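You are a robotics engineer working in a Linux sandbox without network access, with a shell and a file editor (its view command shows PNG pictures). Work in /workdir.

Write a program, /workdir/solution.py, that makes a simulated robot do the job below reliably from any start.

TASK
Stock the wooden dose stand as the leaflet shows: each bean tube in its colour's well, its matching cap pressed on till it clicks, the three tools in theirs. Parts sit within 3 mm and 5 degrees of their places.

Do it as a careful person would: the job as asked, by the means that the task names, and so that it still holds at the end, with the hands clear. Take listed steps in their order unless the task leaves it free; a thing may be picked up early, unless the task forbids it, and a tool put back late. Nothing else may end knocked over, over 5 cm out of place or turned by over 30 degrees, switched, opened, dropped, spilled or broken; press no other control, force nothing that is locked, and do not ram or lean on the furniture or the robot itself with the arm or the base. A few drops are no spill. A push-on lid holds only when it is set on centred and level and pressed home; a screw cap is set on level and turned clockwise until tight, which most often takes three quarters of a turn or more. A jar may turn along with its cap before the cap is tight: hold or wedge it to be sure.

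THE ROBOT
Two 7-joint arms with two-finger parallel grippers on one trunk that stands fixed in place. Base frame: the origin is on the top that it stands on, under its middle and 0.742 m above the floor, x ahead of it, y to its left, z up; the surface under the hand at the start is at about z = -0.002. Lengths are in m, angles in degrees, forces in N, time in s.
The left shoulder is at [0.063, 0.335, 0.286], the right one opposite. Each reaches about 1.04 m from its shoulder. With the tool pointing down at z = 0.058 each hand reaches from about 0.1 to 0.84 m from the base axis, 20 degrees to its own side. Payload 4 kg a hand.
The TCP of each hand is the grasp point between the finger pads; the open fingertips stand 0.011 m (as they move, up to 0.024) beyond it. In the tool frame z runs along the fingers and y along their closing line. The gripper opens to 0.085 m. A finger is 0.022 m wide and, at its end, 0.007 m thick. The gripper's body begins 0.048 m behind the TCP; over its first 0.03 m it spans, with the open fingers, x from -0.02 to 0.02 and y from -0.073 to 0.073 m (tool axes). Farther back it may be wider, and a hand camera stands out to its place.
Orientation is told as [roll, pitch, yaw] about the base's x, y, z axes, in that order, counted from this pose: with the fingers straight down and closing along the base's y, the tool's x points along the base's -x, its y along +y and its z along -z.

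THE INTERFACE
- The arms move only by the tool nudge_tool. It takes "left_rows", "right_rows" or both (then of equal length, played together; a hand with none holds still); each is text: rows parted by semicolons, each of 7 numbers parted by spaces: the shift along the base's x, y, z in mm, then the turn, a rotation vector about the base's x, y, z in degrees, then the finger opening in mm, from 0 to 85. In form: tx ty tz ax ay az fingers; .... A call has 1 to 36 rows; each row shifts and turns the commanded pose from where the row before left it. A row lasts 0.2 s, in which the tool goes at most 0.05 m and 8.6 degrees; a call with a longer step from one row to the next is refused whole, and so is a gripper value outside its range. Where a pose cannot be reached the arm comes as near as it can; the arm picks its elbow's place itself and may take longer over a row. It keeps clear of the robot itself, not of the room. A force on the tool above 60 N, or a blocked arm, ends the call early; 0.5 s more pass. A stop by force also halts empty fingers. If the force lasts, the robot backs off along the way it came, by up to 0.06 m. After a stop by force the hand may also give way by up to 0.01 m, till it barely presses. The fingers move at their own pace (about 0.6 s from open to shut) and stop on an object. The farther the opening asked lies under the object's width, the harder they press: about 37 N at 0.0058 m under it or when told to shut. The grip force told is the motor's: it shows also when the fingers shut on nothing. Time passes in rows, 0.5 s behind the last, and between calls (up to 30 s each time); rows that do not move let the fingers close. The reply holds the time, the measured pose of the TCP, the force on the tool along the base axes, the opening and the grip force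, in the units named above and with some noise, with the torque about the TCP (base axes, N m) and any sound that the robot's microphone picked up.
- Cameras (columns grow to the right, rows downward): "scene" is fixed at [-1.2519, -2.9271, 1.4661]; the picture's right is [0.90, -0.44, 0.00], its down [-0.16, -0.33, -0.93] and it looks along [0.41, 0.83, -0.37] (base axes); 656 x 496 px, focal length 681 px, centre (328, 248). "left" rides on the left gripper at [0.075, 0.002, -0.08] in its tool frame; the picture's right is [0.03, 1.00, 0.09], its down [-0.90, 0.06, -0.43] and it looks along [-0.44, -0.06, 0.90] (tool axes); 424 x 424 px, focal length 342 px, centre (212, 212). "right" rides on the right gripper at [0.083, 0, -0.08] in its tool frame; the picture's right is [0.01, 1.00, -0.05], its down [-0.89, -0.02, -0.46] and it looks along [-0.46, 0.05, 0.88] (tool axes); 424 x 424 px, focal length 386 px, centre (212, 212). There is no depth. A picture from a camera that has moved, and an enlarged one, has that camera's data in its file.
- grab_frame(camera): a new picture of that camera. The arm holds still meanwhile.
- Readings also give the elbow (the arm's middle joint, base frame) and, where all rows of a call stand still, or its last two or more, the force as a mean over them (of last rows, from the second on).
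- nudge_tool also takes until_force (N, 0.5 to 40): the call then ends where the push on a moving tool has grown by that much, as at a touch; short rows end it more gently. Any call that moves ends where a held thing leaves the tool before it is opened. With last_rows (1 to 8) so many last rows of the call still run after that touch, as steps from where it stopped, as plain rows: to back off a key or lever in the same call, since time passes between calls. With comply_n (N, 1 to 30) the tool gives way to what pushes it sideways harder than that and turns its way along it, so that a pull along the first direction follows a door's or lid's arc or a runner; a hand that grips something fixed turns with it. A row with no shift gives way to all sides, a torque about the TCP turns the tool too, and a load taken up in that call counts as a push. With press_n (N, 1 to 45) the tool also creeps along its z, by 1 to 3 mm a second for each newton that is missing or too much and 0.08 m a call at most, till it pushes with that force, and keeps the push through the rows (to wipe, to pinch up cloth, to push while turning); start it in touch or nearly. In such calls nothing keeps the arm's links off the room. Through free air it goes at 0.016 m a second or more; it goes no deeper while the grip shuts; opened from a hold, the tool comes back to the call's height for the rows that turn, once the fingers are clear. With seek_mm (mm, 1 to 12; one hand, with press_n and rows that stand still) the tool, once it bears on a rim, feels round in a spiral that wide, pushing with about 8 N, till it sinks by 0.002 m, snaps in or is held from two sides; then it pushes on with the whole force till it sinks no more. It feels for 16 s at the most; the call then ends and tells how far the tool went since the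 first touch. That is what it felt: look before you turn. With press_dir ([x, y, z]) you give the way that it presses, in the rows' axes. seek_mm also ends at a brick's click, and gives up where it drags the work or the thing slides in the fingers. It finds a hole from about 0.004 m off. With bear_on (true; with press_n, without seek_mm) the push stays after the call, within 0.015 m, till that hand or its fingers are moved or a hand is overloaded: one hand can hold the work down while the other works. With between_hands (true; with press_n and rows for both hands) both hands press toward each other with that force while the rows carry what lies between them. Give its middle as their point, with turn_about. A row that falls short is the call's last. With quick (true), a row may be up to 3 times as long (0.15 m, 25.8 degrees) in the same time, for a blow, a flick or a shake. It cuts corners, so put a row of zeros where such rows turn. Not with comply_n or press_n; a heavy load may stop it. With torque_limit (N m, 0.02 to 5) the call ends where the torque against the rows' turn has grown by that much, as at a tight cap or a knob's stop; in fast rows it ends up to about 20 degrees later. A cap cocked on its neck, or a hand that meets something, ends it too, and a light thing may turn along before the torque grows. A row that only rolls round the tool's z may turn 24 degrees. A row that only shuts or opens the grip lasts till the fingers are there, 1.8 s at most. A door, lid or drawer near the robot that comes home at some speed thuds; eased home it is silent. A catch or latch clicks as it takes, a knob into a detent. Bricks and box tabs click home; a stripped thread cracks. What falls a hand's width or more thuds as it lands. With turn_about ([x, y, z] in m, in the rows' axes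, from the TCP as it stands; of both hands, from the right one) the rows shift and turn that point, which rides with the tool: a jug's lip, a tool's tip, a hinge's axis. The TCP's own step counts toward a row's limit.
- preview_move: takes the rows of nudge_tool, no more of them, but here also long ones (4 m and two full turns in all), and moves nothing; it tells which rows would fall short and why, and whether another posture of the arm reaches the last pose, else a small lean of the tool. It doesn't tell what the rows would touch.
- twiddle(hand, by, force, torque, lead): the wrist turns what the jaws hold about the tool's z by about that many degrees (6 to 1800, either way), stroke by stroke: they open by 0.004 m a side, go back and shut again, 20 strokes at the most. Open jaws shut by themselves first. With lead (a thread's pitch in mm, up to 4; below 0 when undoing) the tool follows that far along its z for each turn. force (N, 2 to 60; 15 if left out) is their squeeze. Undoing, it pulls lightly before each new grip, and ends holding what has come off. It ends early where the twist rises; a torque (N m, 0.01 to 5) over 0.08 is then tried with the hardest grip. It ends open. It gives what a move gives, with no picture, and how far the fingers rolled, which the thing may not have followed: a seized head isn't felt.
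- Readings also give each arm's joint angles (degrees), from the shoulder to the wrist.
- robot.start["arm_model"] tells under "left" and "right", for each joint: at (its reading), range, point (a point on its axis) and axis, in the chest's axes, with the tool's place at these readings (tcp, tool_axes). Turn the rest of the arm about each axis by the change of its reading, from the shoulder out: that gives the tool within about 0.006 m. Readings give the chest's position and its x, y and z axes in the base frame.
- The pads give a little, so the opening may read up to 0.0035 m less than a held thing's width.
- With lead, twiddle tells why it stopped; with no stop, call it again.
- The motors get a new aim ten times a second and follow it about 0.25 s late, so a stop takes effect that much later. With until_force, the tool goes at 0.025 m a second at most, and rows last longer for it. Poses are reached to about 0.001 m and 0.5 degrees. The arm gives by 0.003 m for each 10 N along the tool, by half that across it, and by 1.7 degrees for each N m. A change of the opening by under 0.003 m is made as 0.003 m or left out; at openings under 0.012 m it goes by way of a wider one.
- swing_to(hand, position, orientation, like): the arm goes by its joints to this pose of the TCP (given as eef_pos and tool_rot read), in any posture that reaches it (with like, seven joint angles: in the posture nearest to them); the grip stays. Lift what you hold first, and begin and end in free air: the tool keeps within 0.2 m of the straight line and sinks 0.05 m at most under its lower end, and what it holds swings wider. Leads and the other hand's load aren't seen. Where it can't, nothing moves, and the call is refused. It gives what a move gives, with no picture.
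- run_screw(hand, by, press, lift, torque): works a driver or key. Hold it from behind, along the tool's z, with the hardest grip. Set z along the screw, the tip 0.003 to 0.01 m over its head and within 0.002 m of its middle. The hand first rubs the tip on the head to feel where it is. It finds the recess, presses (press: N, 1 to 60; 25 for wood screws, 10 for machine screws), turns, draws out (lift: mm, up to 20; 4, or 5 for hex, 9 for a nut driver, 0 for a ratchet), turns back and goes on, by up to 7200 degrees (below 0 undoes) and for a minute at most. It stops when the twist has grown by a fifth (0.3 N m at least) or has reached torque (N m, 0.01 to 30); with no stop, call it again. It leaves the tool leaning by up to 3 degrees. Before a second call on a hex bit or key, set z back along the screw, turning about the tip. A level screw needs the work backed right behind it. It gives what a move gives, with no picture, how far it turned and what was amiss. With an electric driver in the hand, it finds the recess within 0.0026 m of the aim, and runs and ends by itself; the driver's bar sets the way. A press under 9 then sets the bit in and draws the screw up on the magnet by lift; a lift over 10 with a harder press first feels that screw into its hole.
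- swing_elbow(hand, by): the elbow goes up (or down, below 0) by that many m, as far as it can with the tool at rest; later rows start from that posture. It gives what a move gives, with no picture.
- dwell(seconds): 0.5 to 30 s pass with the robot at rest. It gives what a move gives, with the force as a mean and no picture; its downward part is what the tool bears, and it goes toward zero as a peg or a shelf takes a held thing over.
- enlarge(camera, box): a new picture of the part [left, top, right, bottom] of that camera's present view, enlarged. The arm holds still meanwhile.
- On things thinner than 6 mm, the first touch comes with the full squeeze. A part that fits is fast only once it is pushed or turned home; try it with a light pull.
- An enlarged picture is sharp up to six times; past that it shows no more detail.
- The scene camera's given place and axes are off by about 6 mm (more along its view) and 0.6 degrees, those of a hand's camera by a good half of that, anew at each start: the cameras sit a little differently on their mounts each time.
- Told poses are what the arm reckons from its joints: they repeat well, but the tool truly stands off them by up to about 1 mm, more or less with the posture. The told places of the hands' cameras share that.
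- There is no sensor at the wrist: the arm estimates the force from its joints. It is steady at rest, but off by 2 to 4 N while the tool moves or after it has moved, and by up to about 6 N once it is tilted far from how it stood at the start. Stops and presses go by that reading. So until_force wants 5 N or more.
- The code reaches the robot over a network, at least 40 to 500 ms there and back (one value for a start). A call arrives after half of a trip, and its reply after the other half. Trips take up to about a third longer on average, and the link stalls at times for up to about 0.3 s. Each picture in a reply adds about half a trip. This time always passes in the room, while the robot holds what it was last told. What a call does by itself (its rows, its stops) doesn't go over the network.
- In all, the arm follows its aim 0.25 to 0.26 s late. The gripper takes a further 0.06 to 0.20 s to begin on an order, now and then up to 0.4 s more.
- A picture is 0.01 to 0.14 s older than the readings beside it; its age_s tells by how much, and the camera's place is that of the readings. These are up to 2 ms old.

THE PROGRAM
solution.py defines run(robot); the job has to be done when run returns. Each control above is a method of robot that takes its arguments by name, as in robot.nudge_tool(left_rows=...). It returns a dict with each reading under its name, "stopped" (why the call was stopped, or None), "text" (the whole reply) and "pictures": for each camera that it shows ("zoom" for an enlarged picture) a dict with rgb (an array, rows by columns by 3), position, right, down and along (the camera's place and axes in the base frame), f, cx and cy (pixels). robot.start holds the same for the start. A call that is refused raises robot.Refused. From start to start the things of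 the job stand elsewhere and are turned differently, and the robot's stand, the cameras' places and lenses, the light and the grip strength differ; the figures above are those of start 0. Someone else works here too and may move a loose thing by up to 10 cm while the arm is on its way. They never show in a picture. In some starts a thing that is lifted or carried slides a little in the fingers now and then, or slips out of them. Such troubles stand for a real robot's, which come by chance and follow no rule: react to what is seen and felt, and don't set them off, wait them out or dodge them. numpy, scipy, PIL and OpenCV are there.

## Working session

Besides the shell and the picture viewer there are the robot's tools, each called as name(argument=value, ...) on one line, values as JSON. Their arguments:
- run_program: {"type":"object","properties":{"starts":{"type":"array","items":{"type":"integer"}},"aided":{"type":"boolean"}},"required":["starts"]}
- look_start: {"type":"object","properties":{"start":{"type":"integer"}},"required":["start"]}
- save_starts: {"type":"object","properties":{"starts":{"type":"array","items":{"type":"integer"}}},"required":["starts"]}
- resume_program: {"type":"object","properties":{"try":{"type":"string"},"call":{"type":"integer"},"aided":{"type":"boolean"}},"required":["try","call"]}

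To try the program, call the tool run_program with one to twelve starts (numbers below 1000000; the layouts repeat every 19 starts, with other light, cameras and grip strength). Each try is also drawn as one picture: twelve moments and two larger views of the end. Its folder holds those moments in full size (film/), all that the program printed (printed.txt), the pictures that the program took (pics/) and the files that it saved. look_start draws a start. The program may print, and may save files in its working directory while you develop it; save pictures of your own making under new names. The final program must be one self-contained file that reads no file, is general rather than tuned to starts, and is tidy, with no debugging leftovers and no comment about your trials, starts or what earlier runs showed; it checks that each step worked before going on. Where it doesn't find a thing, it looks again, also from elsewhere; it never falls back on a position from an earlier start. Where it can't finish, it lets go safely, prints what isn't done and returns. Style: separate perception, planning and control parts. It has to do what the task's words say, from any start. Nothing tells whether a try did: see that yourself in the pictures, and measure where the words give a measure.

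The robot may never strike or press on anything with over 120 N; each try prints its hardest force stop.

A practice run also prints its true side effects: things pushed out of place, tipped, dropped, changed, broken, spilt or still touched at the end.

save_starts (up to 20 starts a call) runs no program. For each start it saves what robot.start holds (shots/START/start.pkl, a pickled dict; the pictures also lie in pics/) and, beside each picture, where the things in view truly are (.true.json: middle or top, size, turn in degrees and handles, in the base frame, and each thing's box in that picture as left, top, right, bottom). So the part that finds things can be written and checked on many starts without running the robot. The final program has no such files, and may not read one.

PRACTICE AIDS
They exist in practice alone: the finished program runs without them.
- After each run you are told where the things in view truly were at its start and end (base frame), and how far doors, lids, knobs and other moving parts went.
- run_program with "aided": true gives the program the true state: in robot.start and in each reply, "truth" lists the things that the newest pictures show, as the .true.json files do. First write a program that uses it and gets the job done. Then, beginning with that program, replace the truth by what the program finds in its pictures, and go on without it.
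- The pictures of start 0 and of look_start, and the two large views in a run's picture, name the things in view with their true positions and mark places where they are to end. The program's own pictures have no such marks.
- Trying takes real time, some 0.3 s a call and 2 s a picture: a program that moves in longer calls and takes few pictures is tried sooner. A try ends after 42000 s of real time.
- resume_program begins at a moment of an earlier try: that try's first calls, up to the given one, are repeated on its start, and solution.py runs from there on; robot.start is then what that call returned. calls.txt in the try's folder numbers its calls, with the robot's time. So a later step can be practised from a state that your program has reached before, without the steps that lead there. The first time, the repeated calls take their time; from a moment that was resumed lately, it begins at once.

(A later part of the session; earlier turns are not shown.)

```bash
cd /workdir && cat src/0*.py src/10_geometry.py src/15_kit.py src/20_perception.py
```

```text
"""Stock the dose stand with its bean tubes, their caps and the three tools.

The file has five parts: geometry and the shapes of the kit, perception, planning, control, and
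the job that ties them together. Lengths are in metres and angles in radians; poses are 4 x 4
matrices in the base frame, and most functions take stacks of them.
"""
import itertools
from dataclasses import dataclass, field, replace
from functools import cached_property, lru_cache

import cv2
import numpy as np
from scipy import ndimage
from scipy.optimize import least_squares, linear_sum_assignment
from scipy.spatial import cKDTree
from scipy.spatial.transform import Rotation

# ==================================================================================================
# Geometry
# ==================================================================================================

MM = 0.001
DEG = np.pi / 180
UP = np.array([0.0, 0.0, 1.0])
FINGERS_DOWN = np.diag([-1.0, 1.0, -1.0])
HANDS = ("left", "right")


def norm(vectors):
    return np.sqrt(dot(vectors, vectors))


def dot(first, second):
    return np.einsum("...i,...i->...", first, second)


def unit(vectors):
    return vectors / np.maximum(norm(vectors), 1e-9)[..., None]


def wrap(angle):
    return (angle + np.pi) % (2 * np.pi) - np.pi


def heading(angle):
    """The level unit vector at this angle from the base's x."""
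    return np.stack([np.cos(angle), np.sin(angle), np.zeros_like(angle)], axis=-1)


def bearing(vectors):
    return np.arctan2(vectors[..., 1], vectors[..., 0])


def angle_between(first, second):
    return np.arccos(np.clip(dot(unit(first), unit(second)), -1, 1))


def angle_about(axis, first, second):
    return np.arctan2(dot(np.cross(first, second), axis), dot(first, second))


def lattice(*axes):
    """All combinations of the given values, one to a row."""
    return np.stack(np.meshgrid(*axes, indexing="ij"), axis=-1).reshape(-1, len(axes))


def frame(rotation=np.eye(3), position=(0.0, 0.0, 0.0)):
    position = np.asarray(position, float)
    pose = np.zeros(np.broadcast_shapes(rotation.shape[:-2], position.shape[:-1]) + (4, 4))
    pose[..., :3, :3] = rotation
    pose[..., :3, 3] = position
    pose[..., 3, 3] = 1
    return pose


def turned(yaw, pitch=0.0):
    """The rotation by a pitch about y and then a yaw about z."""
    yaw, pitch = np.broadcast_arrays(yaw, pitch)
    angles = np.stack([pitch, yaw], axis=-1).reshape(-1, 2)
    return Rotation.from_euler("yz", angles).as_matrix().reshape(yaw.shape + (3, 3))


def tool_pose(position, yaw, tilt=0.0):
    """A tool pose with a level closing line; the camera looks along the heading of the yaw."""
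    return frame(turned(yaw, tilt) @ FINGERS_DOWN, position)


def yaw_and_tilt(pose):
    yaw = bearing(pose[..., :3, 1]) - np.pi / 2
    fingers = pose[..., :3, 2]
    return yaw, np.arctan2(-dot(fingers, heading(yaw)), -fingers[..., 2])


def shifted(pose, shift):
    return frame(position=shift) @ pose


def transform(pose, points):
    return points @ np.swapaxes(pose[..., :3, :3], -1, -2) + pose[..., None, :3, 3]


def rotation_between(start, end):
    """The rotation vector, in base axes, that turns one pose into the other."""
    return Rotation.from_matrix(end[:3, :3] @ start[:3, :3].T).as_rotvec()


@dataclass
class Rod:
    """A solid cylinder between two points."""
    start: np.ndarray
    end: np.ndarray
    radius: float

    def distance(self, points):
        axis = unit(self.end - self.start)
        offset = points - (self.start + self.end) / 2
        along = offset @ axis
        across = np.sqrt(np.maximum(dot(offset, offset) - along ** 2, 0)) - self.radius
        beyond = np.abs(along) - norm(self.end - self.start) / 2
        return (np.hypot(np.maximum(across, 0), np.maximum(beyond, 0))
                + np.minimum(np.maximum(across, beyond), 0))


@dataclass
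class Block:
    """A solid box between two corners, given in the frame of its pose."""
    pose: np.ndarray
    low: tuple
    high: tuple

    def distance(self, points):
        local = (points - self.pose[:3, 3]) @ self.pose[:3, :3]
        beyond = np.maximum(np.subtract(self.low, local), np.subtract(local, self.high))
        return norm(np.maximum(beyond, 0)) + np.minimum(beyond.max(axis=-1), 0)

    def points(self, step=np.inf):
        """Points on the surface, at most this far apart; by default the corners."""
        counts = np.maximum(np.ceil(np.subtract(self.high, self.low) / step), 1).astype(int)
        share = lattice(*(np.linspace(0, 1, count + 1) for count in counts))
        share = share[((share == 0) | (share == 1)).any(axis=1)]
        return transform(self.pose, self.low + share * np.subtract(self.high, self.low))


class Cloud:
    """Things of unknown shape, as the points that they fill."""

    def __init__(self, points, radius):
        self.tree = cKDTree(points)
        self.radius = radius

    def distance(self, points):
        return self.tree.query(points, distance_upper_bound=0.12)[0] - self.radius


def finger_reach(opening):
    """How far the fingertips stand beyond the TCP; they swing forward on links as they shut."""
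    return np.sqrt(0.0571 ** 2 - (opening / 2 - 0.0049) ** 2) - 0.0327


def finger_blocks(opening):
    """The pads, finger ends and links of both fingers, in the tool frame."""
    tip, pad = finger_reach(opening), opening / 2
    knuckle, root = np.array([0, pad + 0.031, tip - 0.045]), np.array([0, 0.070, -0.070])
    link = unit(root - knuckle)
    link_pose = frame(np.column_stack([[1, 0, 0], link, np.cross([1, 0, 0], link)]), knuckle)
    blocks = []
    for side in (frame(), frame(turned(np.pi))):
        blocks += [
            Block(side, (-0.011, pad, tip - 0.007), (0.011, pad + 0.0075, tip)),
            Block(side, (-0.0115, pad, tip - 0.040), (0.0115, pad + 0.0145, tip - 0.007)),
            Block(side, (-0.018, pad, tip - 0.060), (0.018, pad + 0.013, tip - 0.039)),
            Block(side, (-0.0135, pad, tip - 0.055), (0.0135, pad + 0.027, tip - 0.041)),
            Block(side @ link_pose, (-0.0135, 0, -0.014), (0.0135, norm(root - knuckle), 0)),
        ]
    return blocks


# ==================================================================================================
# The kit, at its nominal size; the true size is measured on the stand
# ==================================================================================================

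@dataclass(frozen=True)
class Shape:
    """A round part: sections (material, bottom, top, lower radius, upper radius) in mm, the
    height at which it is pinched, and how far behind the fingertips."""
    name: str
    sections: tuple
    grip_height: float
    grip_depth: float

    @cached_property
    def profile(self):
        return np.array([section[1:] for section in self.sections]) * MM

    @cached_property
    def materials(self):
        return [section[0] for section in self.sections]

    @cached_property
    def height(self):
        return self.profile[:, 1].max()

    @cached_property
    def radius(self):
        return self.profile[:, 2:].max()

    def radius_at(self, height):
        return max(np.interp(height, row[:2], row[2:], 0, 0) for row in self.profile)


TUBE = Shape("tube", (("glass", 0, 45, 13.3, 13.3), ("beans", 3, 45, 11, 11),
                      ("colour", 45, 72, 13.5, 13.5), ("beans", 72, 91, 11, 11),
                      ("glass", 72, 100.5, 13.3, 13.3)), 0.083, 0.014)
CAP = Shape("cap", (("colour", 0, 16.3, 16.6, 16.6),), 0.009, 0.007)
MISTER = Shape("mister", (("metal", 0, 56.5, 8.6, 8.6), ("metal", 56.5, 67.5, 7.2, 7.2),
                          ("black", 67.5, 80.4, 5.6, 5.6)), 0.051, 0.005)
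BRUSH = Shape("brush", (("wood", 0, 69, 6.05, 6.05), ("metal", 69, 80.5, 6.6, 6.6),
                        ("black", 80.5, 106, 6.2, 8.4)), 0.075, 0.012)
FUNNEL = Shape("funnel", (("metal", 0, 21, 11.05, 11.05), ("metal", 21, 36, 11.05, 24),
                          ("metal", 36, 48, 24, 24)), 0.042, 0.007)

STAND_HEIGHT = 0.0412
STAND_CORNERS = np.array([[-0.073, -0.1435, -STAND_HEIGHT], [0.061, 0.1435, 0.0]])
WELLS = lattice([0.03155, -0.03155], 0.0545 * np.arange(2, -3, -1), [0.0])
WELL_RADII = np.array([14.0] * 7 + [9.05, 6.6, 11.45]) * MM
RINGED_WELLS = 7
RING_RADIUS = 0.0206


@dataclass
class Stand:
    """The dose stand: the middle of its top, with x toward the back row."""
    pose: np.ndarray
    scale: float = 1.0

    @property
    def wells(self):
        return transform(self.pose, WELLS * self.scale)

    @property
    def table_height(self):
        return self.pose[2, 3] - STAND_HEIGHT * self.scale

    @property
    def block(self):
        return Block(self.pose, *STAND_CORNERS * self.scale)


@dataclass(eq=False)
class Part:
    """A part where it was last seen: the middle of its foot, and its axis from foot to top."""
    shape: Shape
    scale: float
    foot: np.ndarray
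    axis: np.ndarray
    well: int = -1

    def at(self, height):
        """The point on the axis at this nominal height."""
        return self.foot + height * self.scale * self.axis

    @property
    def middle(self):
        return self.at(self.shape.height / 2)

    @property
    def top(self):
        return self.at(self.shape.height)

    @property
    def radius(self):
        return self.shape.radius * self.scale

    @property
    def grip_width(self):
        return 2 * self.shape.radius_at(self.shape.grip_height) * self.scale

    @property
    def rod(self):
        return Rod(self.foot, self.top, self.radius)

    def moved(self, pose):
        return replace(self, foot=pose[:3, :3] @ self.foot + pose[:3, 3],
                       axis=pose[:3, :3] @ self.axis)


# ==================================================================================================
# Perception
# ==================================================================================================

def sample(image, pixels):
    """The image's values at these pixels, interpolated; zero outside of it."""
    flat = pixels.reshape(-1, 2).astype(np.float32)
    padded = np.vstack([flat, np.zeros((1024 - len(flat) % 1024, 2), np.float32)])
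    values = cv2.remap(image, padded.reshape(-1, 1024, 2), None, cv2.INTER_LINEAR)
    values = values.reshape((-1,) + image.shape[2:])[:len(flat)]
    return values.reshape(pixels.shape[:-1] + image.shape[2:])


def blur(image, sigma):
    return cv2.GaussianBlur(image, (0, 0), sigma)


def ramp(values, low, high):
    """Zero at low, one at high, and level beyond them."""
    return np.clip((values - low) / (high - low), 0, 1)


def camera_pose(picture):
    axes = np.column_stack([picture["right"], picture["down"], picture["along"]])
    return frame(Rotation.from_matrix(axes).as_matrix(), picture["position"])


def join_quarters(whole, quarters):
    """One picture of double size from four enlarged quarters, each exposed like the whole."""
    rgb = cv2.resize(whole["rgb"], None, fx=2, fy=2).astype(np.float32)
    height, width = whole["rgb"].shape[:2]
    for (row, column), quarter in zip(itertools.product((0, height), (0, width)), quarters):
        tile = rgb[row:row + height, column:column + width]
        tile[:] = quarter["rgb"] * np.median((tile + 1) / (quarter["rgb"] + 1.0), axis=(0, 1))
    return {**whole, "rgb": rgb, **{key: 2 * whole[key] for key in ("f", "cx", "cy")}}


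class View:
    """A picture from a hand's camera, and where the camera was."""

    def __init__(self, picture, hand, mount, opening):
        self.hand = hand
        self.rgb = np.asarray(picture["rgb"], np.float32)
        self.focal = picture["f"]
        self.centre = np.array([picture["cx"], picture["cy"]]) - 0.5
        self.told = self.pose = camera_pose(picture)
        self.edge_fields = {}
        self.open = np.zeros(self.rgb.shape[:2], np.float32)
        self.open[3:-3, 3:-3] = 1
        for block in finger_blocks(opening):
            corners = self.project(transform(self.told @ np.linalg.inv(mount), block.points()))
            cv2.fillConvexPoly(self.open, cv2.convexHull(corners.astype(np.int32)), 0)

    @property
    def eye(self):
        return self.pose[:3, 3]

    def project(self, points):
        local = (points - self.eye) @ self.pose[:3, :3]
        return self.centre + self.focal * local[..., :2] / np.maximum(local[..., 2:], 0.01)

    def rays(self, pixels):
        plane = (pixels - self.centre) / self.focal
        return unit(np.concatenate([plane, np.ones_like(plane[..., :1])], -1) @ self.pose[:3, :3].T)

    def pixel_size(self, point):
        return max((point - self.eye) @ self.pose[:3, 2], 0.01) / self.focal

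    def shows(self, points):
        return sample(self.open, self.project(points)) > 0.99

    def colours(self, points):
        return sample(self.rgb, self.project(points))

    def edge_field(self, reach):
        """At each pixel the doubled direction of the edge within reach, as long as it is distinct."""
        if reach not in self.edge_fields:
            smooth = np.log(blur(self.rgb, 0.9) + 25)
            gx, gy = (cv2.Sobel(smooth, -1, *order, scale=1 / 8) for order in ((1, 0), (0, 1)))
            xx, xy, yy = (blur(dot(a, b), reach) for a, b in ((gx, gx), (gx, gy), (gy, gy)))
            floor = 0.012 ** 2 + 3 * np.quantile(xx + yy, 0.3)
            self.edge_fields[reach] = np.dstack([yy - xx, -2 * xy]) / (xx + yy + floor)[..., None]
        return self.edge_fields[reach]

    def edge_support(self, points, tangents, reach=1):
        """From -1 to 1: how well an edge runs along each tangent."""
        pixels = self.project(points)
        u, v = np.moveaxis(self.project(points + MM * tangents) - pixels, -1, 0)
        cosine, sine = np.moveaxis(sample(self.edge_field(reach), pixels), -1, 0)
        return (cosine * (u * u - v * v) + sine * 2 * u * v) / (u * u + v * v + 1e-9)

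    def edge_offsets(self, points, tangents, window):
        """The direction across each expected edge, how far off it is seen, and how distinctly."""
        across = unit(np.cross(tangents, points - self.eye))
        pixel = self.pixel_size(points.mean(axis=0))
        steps = np.linspace(-1, 1, 41) * max(window, 2.5 * pixel)
        lines = points[:, None] + steps[:, None] * across[:, None]
        values = sum(self.colours(lines + slide * pixel * tangents[:, None])
                     for slide in (-2, -1, 0, 1, 2)) / 5
        sigma = max(1.0, 0.8 * pixel / (steps[1] - steps[0]))
        slopes = ndimage.gaussian_filter1d(values, sigma, 1, order=1, mode="nearest")
        slope = norm(slopes / (values.mean(axis=1, keepdims=True) + 25))
        contrast = slope * max(sigma, 1.4 * pixel / (steps[1] - steps[0])) * 2.5
        peaks = slope == ndimage.maximum_filter1d(slope, 3, 1)
        peaks[:, [0, 1, -2, -1]] = False
        merit = peaks * contrast / (contrast + 0.25) * np.exp(-(steps / steps[-1]) ** 2)
        best, rows = merit.argmax(axis=1), np.arange(len(points))
        distinct = ramp(contrast[rows, best], 0.03, 0.3) * peaks[rows, best]
        return across, steps[best], distinct * self.shows(lines[rows, best])

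cat: 'src/0*.py': No such file or directory
```

```bash
cd /workdir && cat src/21_stand.py src/22_room.py
```

```text
def robust_step(jacobian, offsets, weights, tolerance, spread, taken):
    """The parameter step that explains the offsets; all steps together stay near the spread."""
    step = np.zeros(jacobian.shape[1])
    for widening in (4, 2, 1, 1):
        trust = weights / (1 + ((offsets - jacobian @ step) / (tolerance * widening)) ** 2)
        weighted = jacobian.T * trust / MM ** 2
        step = np.linalg.solve(weighted @ jacobian + np.diag(spread ** -2.0),
                               weighted @ offsets - taken / spread ** 2)
    return step


def overlay(views, points):
    """The median colour of these points over the views that show them; NaN where none does."""
    layers = np.sort([np.where(view.shows(points)[..., None], view.colours(points), np.nan)
                      for view in views], axis=0)
    middle = np.isfinite(layers).sum(axis=0, keepdims=True) // 2
    return np.take_along_axis(layers, middle, axis=0)[0]


def level_grid(area, step, height):
    xs, ys = (np.arange(low, high + step / 2, step) for low, high in area)
    return lattice(xs, ys, [height]).reshape(len(xs), len(ys), 3)


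WORK_AREA = ((-0.04, 0.8), (-0.6, 0.62))


def find_stand(views):
    """Matches the pattern of dark wells on the table as seen from above; None if there is none."""
    step = 2.5 * MM
    grid = level_grid(WORK_AREA, step, STAND_HEIGHT - 4 * MM)
    above = overlay(views, grid).max(axis=-1)
    above = np.log(np.nan_to_num(above, nan=np.nanmedian(above)) + 15)
    above -= blur(above, 6)
    patch = level_grid(((-0.15, 0.15),) * 2, step, 0.0)
    best, stand = 0.45, None
    for yaw in np.arange(-180, 180, 2) * DEG:
        gaps = norm(patch[:, :, None] - WELLS @ turned(yaw).T) - WELL_RADII
        pattern = ramp(gaps.min(axis=-1), -step, step).astype(np.float32)
        pattern -= blur(pattern, 6)
        match = cv2.filter2D(above, -1, pattern)
        energy = cv2.filter2D(above ** 2, -1, (gaps.min(axis=-1) < 0.02).astype(np.float32))
        match /= np.sqrt((np.maximum(energy, 0) + 10) * np.sum(pattern ** 2))
        if match.max() > best:
            best = match.max()
            stand = Stand(frame(turned(yaw), grid.reshape(-1, 3)[match.argmax()]))
    return stand


def well_edges(stand, view, window, hidden_by=()):
    """Measures the edges of the rings and of the plain wells in one view."""
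    radii = np.where(np.arange(len(WELLS)) < RINGED_WELLS, RING_RADIUS, WELL_RADII) * stand.scale
    around = heading(np.arange(0, 360, 7.5) * DEG)
    points = np.vstack([well + radius * around for well, radius in zip(stand.wells, radii)])
    tangents = np.tile(np.cross(UP, around), (len(WELLS), 1))
    across, offsets, weights = view.edge_offsets(points, tangents, window)
    return points, across, offsets, weights


def stand_jacobian(stand, points, across):
    """How edges move with the stand's x, y, yaw, height and size."""
    lever = points - stand.pose[:3, 3]
    return np.column_stack([across[:, :2], np.cross(lever, across)[:, 2], across[:, 2],
                            dot(lever, across)])


def stepped_stand(stand, x, y, yaw, height, growth=0.0):
    return Stand(frame(turned(yaw) @ stand.pose[:3, :3], stand.pose[:3, 3] + (x, y, height)),
                 stand.scale * (1 + growth))


def calibrate(views, stand):
    """Fits the stand and each camera's error to all views; corrects the views' poses."""
    spread = np.r_[0.02, 0.02, 0.1, 0.001 * MM, 0.05, np.tile([4 * MM] * 3 + [0.4 * DEG] * 3, 2)]
    taken = np.zeros(len(spread))
    views = [view for view in views if view.shows(stand.wells).sum() >= 3]
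    for window in np.array([7, 6, 5, 4, 3, 3, 2, 2]) * MM:
        rows = []
        for view in views:
            points, across, offsets, weights = well_edges(stand, view, window)
            camera = np.zeros((len(points), len(HANDS), 2, 3))
            motion = np.stack([across, np.cross(points - view.eye, across)], axis=1)
            camera[:, HANDS.index(view.hand)] = -motion @ view.pose[:3, :3]
            rows.append(np.column_stack([stand_jacobian(stand, points, across),
                                         camera.reshape(len(points), -1), offsets, weights]))
        rows = np.vstack(rows)
        step = robust_step(rows[:, :-2], rows[:, -2], rows[:, -1] / 5, window / 3, spread, taken)
        taken += step
        stand = stepped_stand(stand, *step[:5])
        errors = {hand: frame(Rotation.from_rotvec(error[3:]).as_matrix(), error[:3])
                  for hand, error in zip(HANDS, taken[5:].reshape(-1, 6))}
        for view in views:
            view.pose = view.told @ errors[view.hand]
    return stand, errors


LEAFLET_LEAN = 30 * DEG
LEAFLET_ASPECT = 0.73
HOLDER_SIZE = np.array([0.268, 0.103, 0.023])
ROOM_YAWS = np.arange(-20, 20.1, 0.5) * DEG


def shared_support(views, points, tangent):
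    """How well the views that show each point agree on an edge through it."""
    shown = np.array([view.shows(points) for view in views])
    support = np.array([view.edge_support(points, tangent) for view in views])
    return (support * shown).sum(axis=0) / (shown.sum(axis=0) + 0.5)


class EdgeMap:
    """The edges on a level plane that run roughly along the base's x, or along its y."""

    STEP = 0.002
    AREA = ((-0.1, 1.0), (-0.7, 0.8))

    def __init__(self, views, height):
        self.grid = level_grid(self.AREA, self.STEP, height)
        self.xs, self.ys = self.grid[:, 0, 0], self.grid[0, :, 1]
        self.support = np.dstack([shared_support(views, self.grid, tangent)
                                  for tangent in np.eye(3)[:2]]).astype(np.float32)

    def turned(self, yaw):
        """Both maps over the axes of a frame that is turned by the yaw."""
        cells = (self.grid @ turned(yaw).T - self.grid[0, 0]) / self.STEP
        return np.moveaxis(sample(self.support, cells[..., 1::-1]), -1, 0)


def within(values, low, high):
    return (values >= low) & (values <= high)


def find_corner(edges):
    """The frame at the table's far left corner, along whose two edges the walls stand."""
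    found = []
    for yaw in ROOM_YAWS:
        along_x, along_y = edges.turned(yaw)
        left = along_x[within(edges.xs, 0.12, 0.66)].mean(axis=0) * (edges.ys > 0.35)
        y = edges.ys[left.argmax()]
        far = along_y[:, within(edges.ys, y - 0.2, y)].mean(axis=1) * (edges.xs > 0.62)
        found.append((2 * left.max() + far.max(), yaw, edges.xs[far.argmax()], y))
    _, yaw, x, y = max(found)
    return frame(turned(yaw)) @ frame(position=(x, y, edges.grid[0, 0, 2]))


def find_leaflet(views, edges, stand):
    """The card that leans behind the stand: first the line of its foot, then its two sides."""
    found = []
    for yaw in ROOM_YAWS:
        x, y, _ = stand.pose[:3, 3] @ turned(yaw)
        runs = ndimage.uniform_filter1d(edges.turned(yaw)[1], int(0.38 / edges.STEP), axis=1)
        foot = runs[:, within(edges.ys, y - 0.2, y + 0.2)].max(axis=1)
        foot *= within(edges.xs, x + 0.09, x + 0.3)
        found.append((foot.max(), yaw, edges.xs[foot.argmax()]))
    _, yaw, x = max(found)
    card = frame(turned(yaw)) @ frame(turned(0, LEAFLET_LEAN), (x, 0, stand.table_height))
    face = transform(card, lattice([0.0], edges.ys, np.linspace(0.01, 0.25, 40)))
    sides = shared_support(views, face, card[:3, 2]).reshape(len(edges.ys), -1).mean(axis=1)
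    pairs = (sides + sides[:, None]) * within(edges.ys - edges.ys[:, None], 0.36, 0.48)
    right, left = edges.ys[list(np.unravel_index(pairs.argmax(), pairs.shape))]
    return Block(card, (0, right, 0), (0.01, left, LEAFLET_ASPECT * (left - right)))


def find_holder(views, stand):
    """The grey block in which the tools wait; None if it is not seen."""
    size = HOLDER_SIZE * stand.scale
    edges = EdgeMap(views, stand.table_height + size[2])
    length, width = np.round(size[:2] / 2 / edges.STEP).astype(int)
    best, holder = 0.3, None
    for yaw in ROOM_YAWS[::2]:
        along_x, along_y = (blur(support, 1) for support in edges.turned(yaw))
        sides = ndimage.uniform_filter1d(along_x, 2 * length, axis=0)
        ends = ndimage.uniform_filter1d(along_y, 2 * width, axis=1)
        match = sum(np.roll(sides, way * width, 1) + np.roll(ends, way * length, 0)
                    for way in (-1, 1)) / 4
        match *= stand.block.distance(edges.grid @ turned(yaw).T) > size[1] / 3
        if match.max() > best:
            best = match.max()
            pose = frame(turned(yaw)) @ frame(position=edges.grid.reshape(-1, 3)[match.argmax()])
            holder = Block(pose, size * (-0.5, -0.5, -1), size * (0.5, 0.5, 0))
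    return holder
```

```bash
cd /workdir && cat src/30_planning.py src/31_transfer.py src/40_control.py
```

```text
# ==================================================================================================
# Planning
# ==================================================================================================

FULL_OPENING = 0.085
ROW_SHIFT = 0.042
ROW_TURN = 8 * DEG

MAST = (
    Rod(np.zeros(3), 0.085 * UP, 0.052),
    Block(frame(), (-0.12, -0.026, 0.08), (0.072, 0.036, 0.105)),
    Rod(np.array([-0.005, 0.0, 0.1]), np.array([-0.2, 0.01, 0.78]), 0.025),
)


@dataclass
class Hull:
    """Balls in the tool frame that stand for the hand and for what it holds."""
    centres: np.ndarray
    radii: np.ndarray

    def __add__(self, other):
        return Hull(np.vstack([self.centres, other.centres]), np.hstack([self.radii, other.radii]))

    @staticmethod
    def around(points, radius):
        return Hull(points, np.full(len(points), radius))


@lru_cache(maxsize=None)
def hand_hull(opening):
    tool = frame()
    palm = Block(tool, (-0.02, -0.04, -0.1), (0.02, 0.04, -0.048))
    connector = Block(tool, (-0.055, -0.02, -0.125), (-0.03, 0.02, -0.082))
    camera = Block(tool, (0.063, -0.024, -0.12), (0.106, 0.024, -0.076))
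    wrist_camera = Block(tool, (0.04, -0.046, -0.175), (0.08, 0.046, -0.13))
    hull = Hull.around(np.outer([-0.125, -0.15, -0.18, -0.21, -0.24], UP), 0.048)
    hull += Hull.around(np.outer([-0.275, -0.31], UP), 0.062)
    for block in (palm, connector, camera, wrist_camera):
        hull += Hull.around(block.points(0.025), 5 * MM)
    for block, step in zip(finger_blocks(opening), itertools.cycle((8, 12, 19, 14, 14))):
        hull += Hull.around(block.points(step * MM), step * MM / 10)
    return hull


def clearance(points, radii, obstacles):
    """The least gap between any ball and any obstacle, for each stack of balls."""
    return np.min([(obstacle.distance(points) - radii).min(axis=-1) for obstacle in obstacles], 0)


class Reach:
    """What one arm can do with its elbow up."""

    def __init__(self, model, chest):
        joints = np.array(model["point"]) + chest
        self.foot = joints[0] * (1, 1, 0)
        self.shoulder = self.foot + joints[1, 2] * UP
        self.upper_arm = norm(joints[3] - joints[1])
        self.forearm = norm(joints[5] - joints[3])
        self.hand = norm(np.array(model["tcp"]) + chest - joints[5])
        self.limits = (np.array(model["range"])[:, 1] - (5, 5, 5, 2, 40, 5, 12)) * DEG
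        outward = np.array([UP, joints[5] - joints[3], model["tool_axes"][2]])
        self.senses = np.ones(7)
        self.senses[[0, 4, 6]] = np.sign(dot(np.array(model["axis"])[[0, 4, 6]], outward))
        self.column = (Rod(self.foot, self.shoulder, 0.05),
                       Rod(self.shoulder - 0.07 * UP, self.shoulder + 0.05 * UP, 0.07),
                       Block(frame(position=self.foot), (-0.05, -0.05, 0), (0.05, 0.05, 0.002)))

    def wrist(self, poses):
        return poses[..., :3, 3] - self.hand * poses[..., :3, 2]

    def elbow(self, poses):
        line = self.wrist(poses) - self.shoulder
        span = norm(line)
        along = (span ** 2 + self.upper_arm ** 2 - self.forearm ** 2) / (2 * span)
        rise = np.sqrt(np.maximum(self.upper_arm ** 2 - along ** 2, 0))
        line = unit(line)
        return (self.shoulder + along[..., None] * line
                + rise[..., None] * unit(UP - line[..., 2:] * line))

    def joint_angles(self, poses):
        wrist, elbow, fingers = self.wrist(poses), self.elbow(poses), poses[..., :3, 2]
        upper_arm, forearm = elbow - self.shoulder, unit(wrist - elbow)
        direction = bearing(wrist - self.foot)
        elbow_axis, wrist_axis = heading(direction + np.pi / 2), np.cross(forearm, fingers)
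        return self.senses * np.stack([
            direction, angle_about(elbow_axis, UP, upper_arm), np.zeros_like(direction),
            angle_between(upper_arm, forearm), angle_about(forearm, elbow_axis, wrist_axis),
            angle_between(forearm, fingers), angle_about(fingers, -wrist_axis, poses[..., :3, 1])], -1)

    def slack(self, poses):
        """The angle left before a joint comes near its end or the arm near a singular pose."""
        angles = np.abs(self.joint_angles(poses))
        return np.min([(self.limits - angles).min(axis=-1),
                       angles[..., 3] - 25 * DEG, angles[..., 5] - 14 * DEG,
                       angle_between(self.wrist(poses) - self.shoulder, UP) - 20 * DEG], axis=0)

    def clearance(self, poses, hull, obstacles):
        """The least gap of the hand, its load and the arm to the obstacles."""
        wrist, elbow = self.wrist(poses)[..., None, :], self.elbow(poses)[..., None, :]
        shares = np.linspace(0.2, 1, 5)[:, None]
        links = np.concatenate([end + shares * (elbow - end) for end in (wrist, self.shoulder)], -2)
        hand = clearance(transform(poses, hull.centres), hull.radii, [*obstacles, *self.column])
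        return np.minimum(hand, clearance(links, 0.06, obstacles))

    def body(self, pose, elbow):
        """The arm as an obstacle to the other one."""
        wrist, fingers = self.wrist(pose), pose[:3, 2]
        return [*self.column, Rod(self.shoulder, elbow, 0.08), Rod(elbow, wrist, 0.08),
                Rod(wrist - 0.06 * fingers, pose[:3, 3] + 0.03 * fingers, 0.08),
                Block(pose, (0, -0.06, -0.19), (0.12, 0.06, -0.06))]

    def coordinates(self, pose, roll=np.pi):
        """Bearing and radius of the wrist, height of the TCP, roll (nearest to this) and tilt."""
        offset = self.wrist(pose) - self.foot
        yaw, tilt = yaw_and_tilt(pose)
        roll = roll + wrap(yaw - bearing(offset) - roll)
        return np.stack([bearing(offset), norm(offset[..., :2]), pose[..., 2, 3], roll, tilt], -1)

    def pose(self, coordinates):
        direction, radius, height, roll, tilt = np.moveaxis(coordinates, -1, 0)
        pose = tool_pose(self.foot + radius[..., None] * heading(direction), direction + roll, tilt)
        pose[..., :2, 3] += self.hand * pose[..., :2, 2]
        pose[..., 2, 3] = height
        return pose

    def sweep(self, corners):
        """Poses a row apart along a polygon in the arm's coordinates, eased in and out."""
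        poses = []
        for start, end in zip(corners, corners[1:]):
            fine = self.pose(np.linspace(start, end, 9))
            rows = 8 * max(max(norm(b[:3, 3] - a[:3, 3]) / ROW_SHIFT,
                               norm(rotation_between(a, b)) / ROW_TURN)
                           for a, b in zip(fine, fine[1:]))
            if rows > 0.01 or not poses:
                poses.extend(self.pose(start + eased(rows)[:, None] * (end - start)))
        return np.array(poses)


def eased(rows):
    """Shares of a way that is so many full rows long, with a half step at either end."""
    steps = np.r_[0.5, np.ones(max(int(np.ceil(rows)) - 1, 0)), 0.5]
    return np.cumsum(steps) / steps.sum()


def plan_route(reach, start, goal, hull, obstacles):
    """Poses that lead clear of everything between two sets of arm coordinates, or None."""
    ends = reach.pose(np.array([start, goal]))
    end_gaps = reach.clearance(ends, hull, obstacles)
    least_slack = min(0.0, reach.slack(ends).min() - 2 * DEG)

    def is_free(poses):
        if reach.slack(poses).min() < least_slack:
            return False
        away = norm(poses[:, None, :2, 3] - ends[:, :2, 3])
        wanted = np.minimum((end_gaps - 2 * MM + 0.15 * away).min(axis=1), 12 * MM)
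        return np.all(reach.clearance(poses, hull, obstacles) >= wanted)

    def raised(coordinates, height):
        return np.r_[coordinates[:2], max(coordinates[2], height), coordinates[3:]]

    level = min(max(start[2], goal[2]), 0.22)
    random = np.random.default_rng(0)
    for attempt in range(150):
        lifts = random.uniform(-0.02, 0.2, 2) if attempt > 6 else [0.025 * attempt] * 2
        first, last = raised(start, level + lifts[0]), raised(goal, level + lifts[1])
        detour = np.linspace(first, last, 3 + attempt % 2 if attempt > 6 else 2)[1:-1]
        detour += random.normal(size=detour.shape) * (20 * DEG, 0.07, 0.03, 35 * DEG, 8 * DEG)
        poses = reach.sweep([start, first, *detour, last, goal])
        if is_free(poses[::4]) and is_free(poses):
            return poses
    return None


YAWS = np.arange(0, 360, 6) * DEG
TILTS = np.array([0, -12, 12, -24, 24, -36, 36, -48, 48]) * DEG
MARGINS = (9 * MM, 4 * MM)
RELEASE_MARGIN = 4 * MM
AMPLE_GAP = 10 * MM


@dataclass
class Grasp:
    """A pose of the tool at a part, reached and left straight from above."""
    pose: np.ndarray
    opening: float
    rise: float
    merit: float

    @property
    def above(self):
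        return shifted(self.pose, self.rise * UP)


def part_hull(part):
    heights = np.linspace(0, part.shape.height, 2 + int(part.shape.height / 0.012))
    across = np.linalg.svd(part.axis[None])[2][1:]
    around = heading(np.arange(0, 360, 30) * DEG)[:, :2] @ across
    return Hull.around(np.vstack([part.at(height) + part.shape.radius_at(height) * part.scale * around
                                  for height in heights]), MM)


def pinch_poses(part, poses, floor):
    """The poses moved so that they pinch the part, with the fingertips off the floor."""
    side, fingers = poses[:, :3, 0], poses[:, :3, 2]
    tips = part.at(part.shape.grip_height) + part.shape.grip_depth * fingers
    tips[:, 2] = np.maximum(tips[:, 2], floor + 2 * MM + 0.011 * np.abs(side[:, 2]))
    return frame(poses[:, :3, :3], tips - finger_reach(part.grip_width) * fingers)


def upright_tilt(held):
    """The tilt of the tool at which a part, given in the tool frame, stands upright."""
    return np.arctan2(held.axis[0], -held.axis[2])


def setting_poses(held, foot, yaw, tilt):
    """The tool poses that bring the foot of the held part to this point."""
    rotation = tool_pose(foot, yaw, tilt)[..., :3, :3]
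    return frame(rotation, foot - rotation @ held.foot)


def rate_grasps(reach, poses, opening, rise, obstacles, floor):
    """Those of the poses that the arm can come down to, the roomiest first."""
    ways = shifted(poses[:, None], np.linspace(0, rise, 4)[:, None] * UP)
    slack = reach.slack(ways).min(axis=1)
    hull = hand_hull(round(opening, 3))
    lowest = (transform(poses, hull.centres)[..., 2] - hull.radii).min(axis=1)
    usable = (slack > 0) & (lowest > floor)
    if not usable.any():
        return []
    gaps = reach.clearance(ways[usable], hull, obstacles).min(axis=1)
    roll = reach.coordinates(poses[usable])[:, 3]
    merits = (np.minimum(gaps / AMPLE_GAP, 1) + 0.1 * np.minimum(gaps / 0.03, 1)
              + 0.2 * np.minimum(slack[usable] / (8 * DEG), 1) - 0.02 * np.abs(roll - np.pi))
    return [Grasp(poses[usable][index], opening, rise, merits[index])
            for index in np.argsort(-merits) if gaps[index] > 0]


def plan_picks(reach, part, obstacles, floor):
    """Ways to take an upright part, the best first."""
    rise = part.top[2] - part.at(part.shape.grip_height)[2] + part.shape.grip_depth + 0.025
    grasps = []
    for tilt, margin in itertools.product(TILTS, MARGINS):
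        cost = 0.6 * abs(tilt) + 0.4 * (margin < MARGINS[0])
        if grasps and grasps[0].merit > 1.2 - cost:
            continue
        poses = pinch_poses(part, tool_pose(part.foot, YAWS, tilt), floor)
        rated = rate_grasps(reach, poses, part.grip_width + 2 * margin, rise, obstacles, floor)
        grasps += [replace(grasp, merit=grasp.merit - cost) for grasp in rated]
        grasps.sort(key=lambda grasp: -grasp.merit)
    return grasps


def plan_settings(reach, held, foot, rise, obstacles, floor):
    """Ways to set a held part upright on this point, the best first."""
    poses = setting_poses(held, foot, YAWS, upright_tilt(held))
    return rate_grasps(reach, poses, held.grip_width + 2 * RELEASE_MARGIN, rise, obstacles, floor)


# ==================================================================================================
# Control
# ==================================================================================================

class Setback(Exception):
    """A step did not work out; the job looks again and tries anew."""


class Link:
    """The robot with its latest readings."""

    def __init__(self, robot):
        self.robot = robot
        self.readings = robot.start

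    def call(self, control, **arguments):
        try:
            reply = getattr(self.robot, control)(**arguments)
        except self.robot.Refused as refusal:
            raise Setback(f"{control} was refused: {refusal}") from refusal
        if "time_s" in reply:
            self.readings = reply
        return reply


class Arm:
    """Moves one arm and its fingers."""

    MAX_ROWS = 36

    def __init__(self, link, name):
        self.link = link
        self.name = name
        start = link.robot.start
        self.reach = Reach(start["arm_model"][name], np.array(start["chest position"]))
        self.aim = self.pose
        self.opening = FULL_OPENING

    def read(self, reading):
        return np.array(self.link.readings[f"{self.name}_{reading}"], float)

    @property
    def pose(self):
        rotation = Rotation.from_euler("xyz", self.read("tool_rot"), degrees=True).as_matrix()
        return frame(rotation @ FINGERS_DOWN, self.read("eef_pos"))

    @property
    def coordinates(self):
        roll = np.pi - self.reach.senses[6] * self.read("joint angles")[6] * DEG
        return self.reach.coordinates(self.aim, roll)

    def rows(self, poses):
        steps = [[*(end[:3, 3] - start[:3, 3]) / MM, *rotation_between(start, end) / DEG,
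                  self.opening / MM] for start, end in zip([self.aim, *poses], poses)]
        return ";".join(" ".join(f"{value:.4f}" for value in step) for step in steps)

    def follow(self, poses, **options):
        """Goes through poses a row apart; returns why it stopped early, or None."""
        for first in range(0, len(poses), self.MAX_ROWS):
            batch = poses[first:first + self.MAX_ROWS]
            reply = self.link.call("nudge_tool", **{f"{self.name}_rows": self.rows(batch)},
                                   **options)
            stop = reply["stopped"] or ("out of reach" if "out of reach" in reply["text"] else None)
            self.aim = self.pose if stop else batch[-1]
            if stop:
                return stop
        return None

    def slide(self, goal, step=0.02, **options):
        """Goes straight to a pose nearby."""
        shift, turn = goal[:3, 3] - self.aim[:3, 3], rotation_between(self.aim, goal)
        rows = max(int(np.ceil(max(norm(shift) / step, norm(turn) / ROW_TURN))), 1)
        shares = np.linspace(0, 1, rows + 1)[1:, None]
        rotations = Rotation.from_rotvec(shares * turn).as_matrix() @ self.aim[:3, :3]
        return self.follow(frame(rotations, self.aim[:3, 3] + shares * shift), **options)

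    def set_fingers(self, opening):
        self.opening = min(opening, FULL_OPENING)
        return self.rest()

    def rest(self, rows=2):
        return self.follow([self.aim] * rows)

    def raise_elbow(self):
        """The plans count on an elbow that is up, but it drifts sideways as the hand turns."""
        joints = self.reach.joint_angles(self.aim) / DEG
        angles = Rotation.from_matrix(self.aim[:3, :3] @ FINGERS_DOWN).as_euler("xyz", degrees=True)
        self.link.call("swing_to", hand=self.name, position=self.aim[:3, 3].tolist(),
                       orientation=angles.tolist(), like=joints.tolist())
        self.rest(1)
        self.aim = self.pose
```

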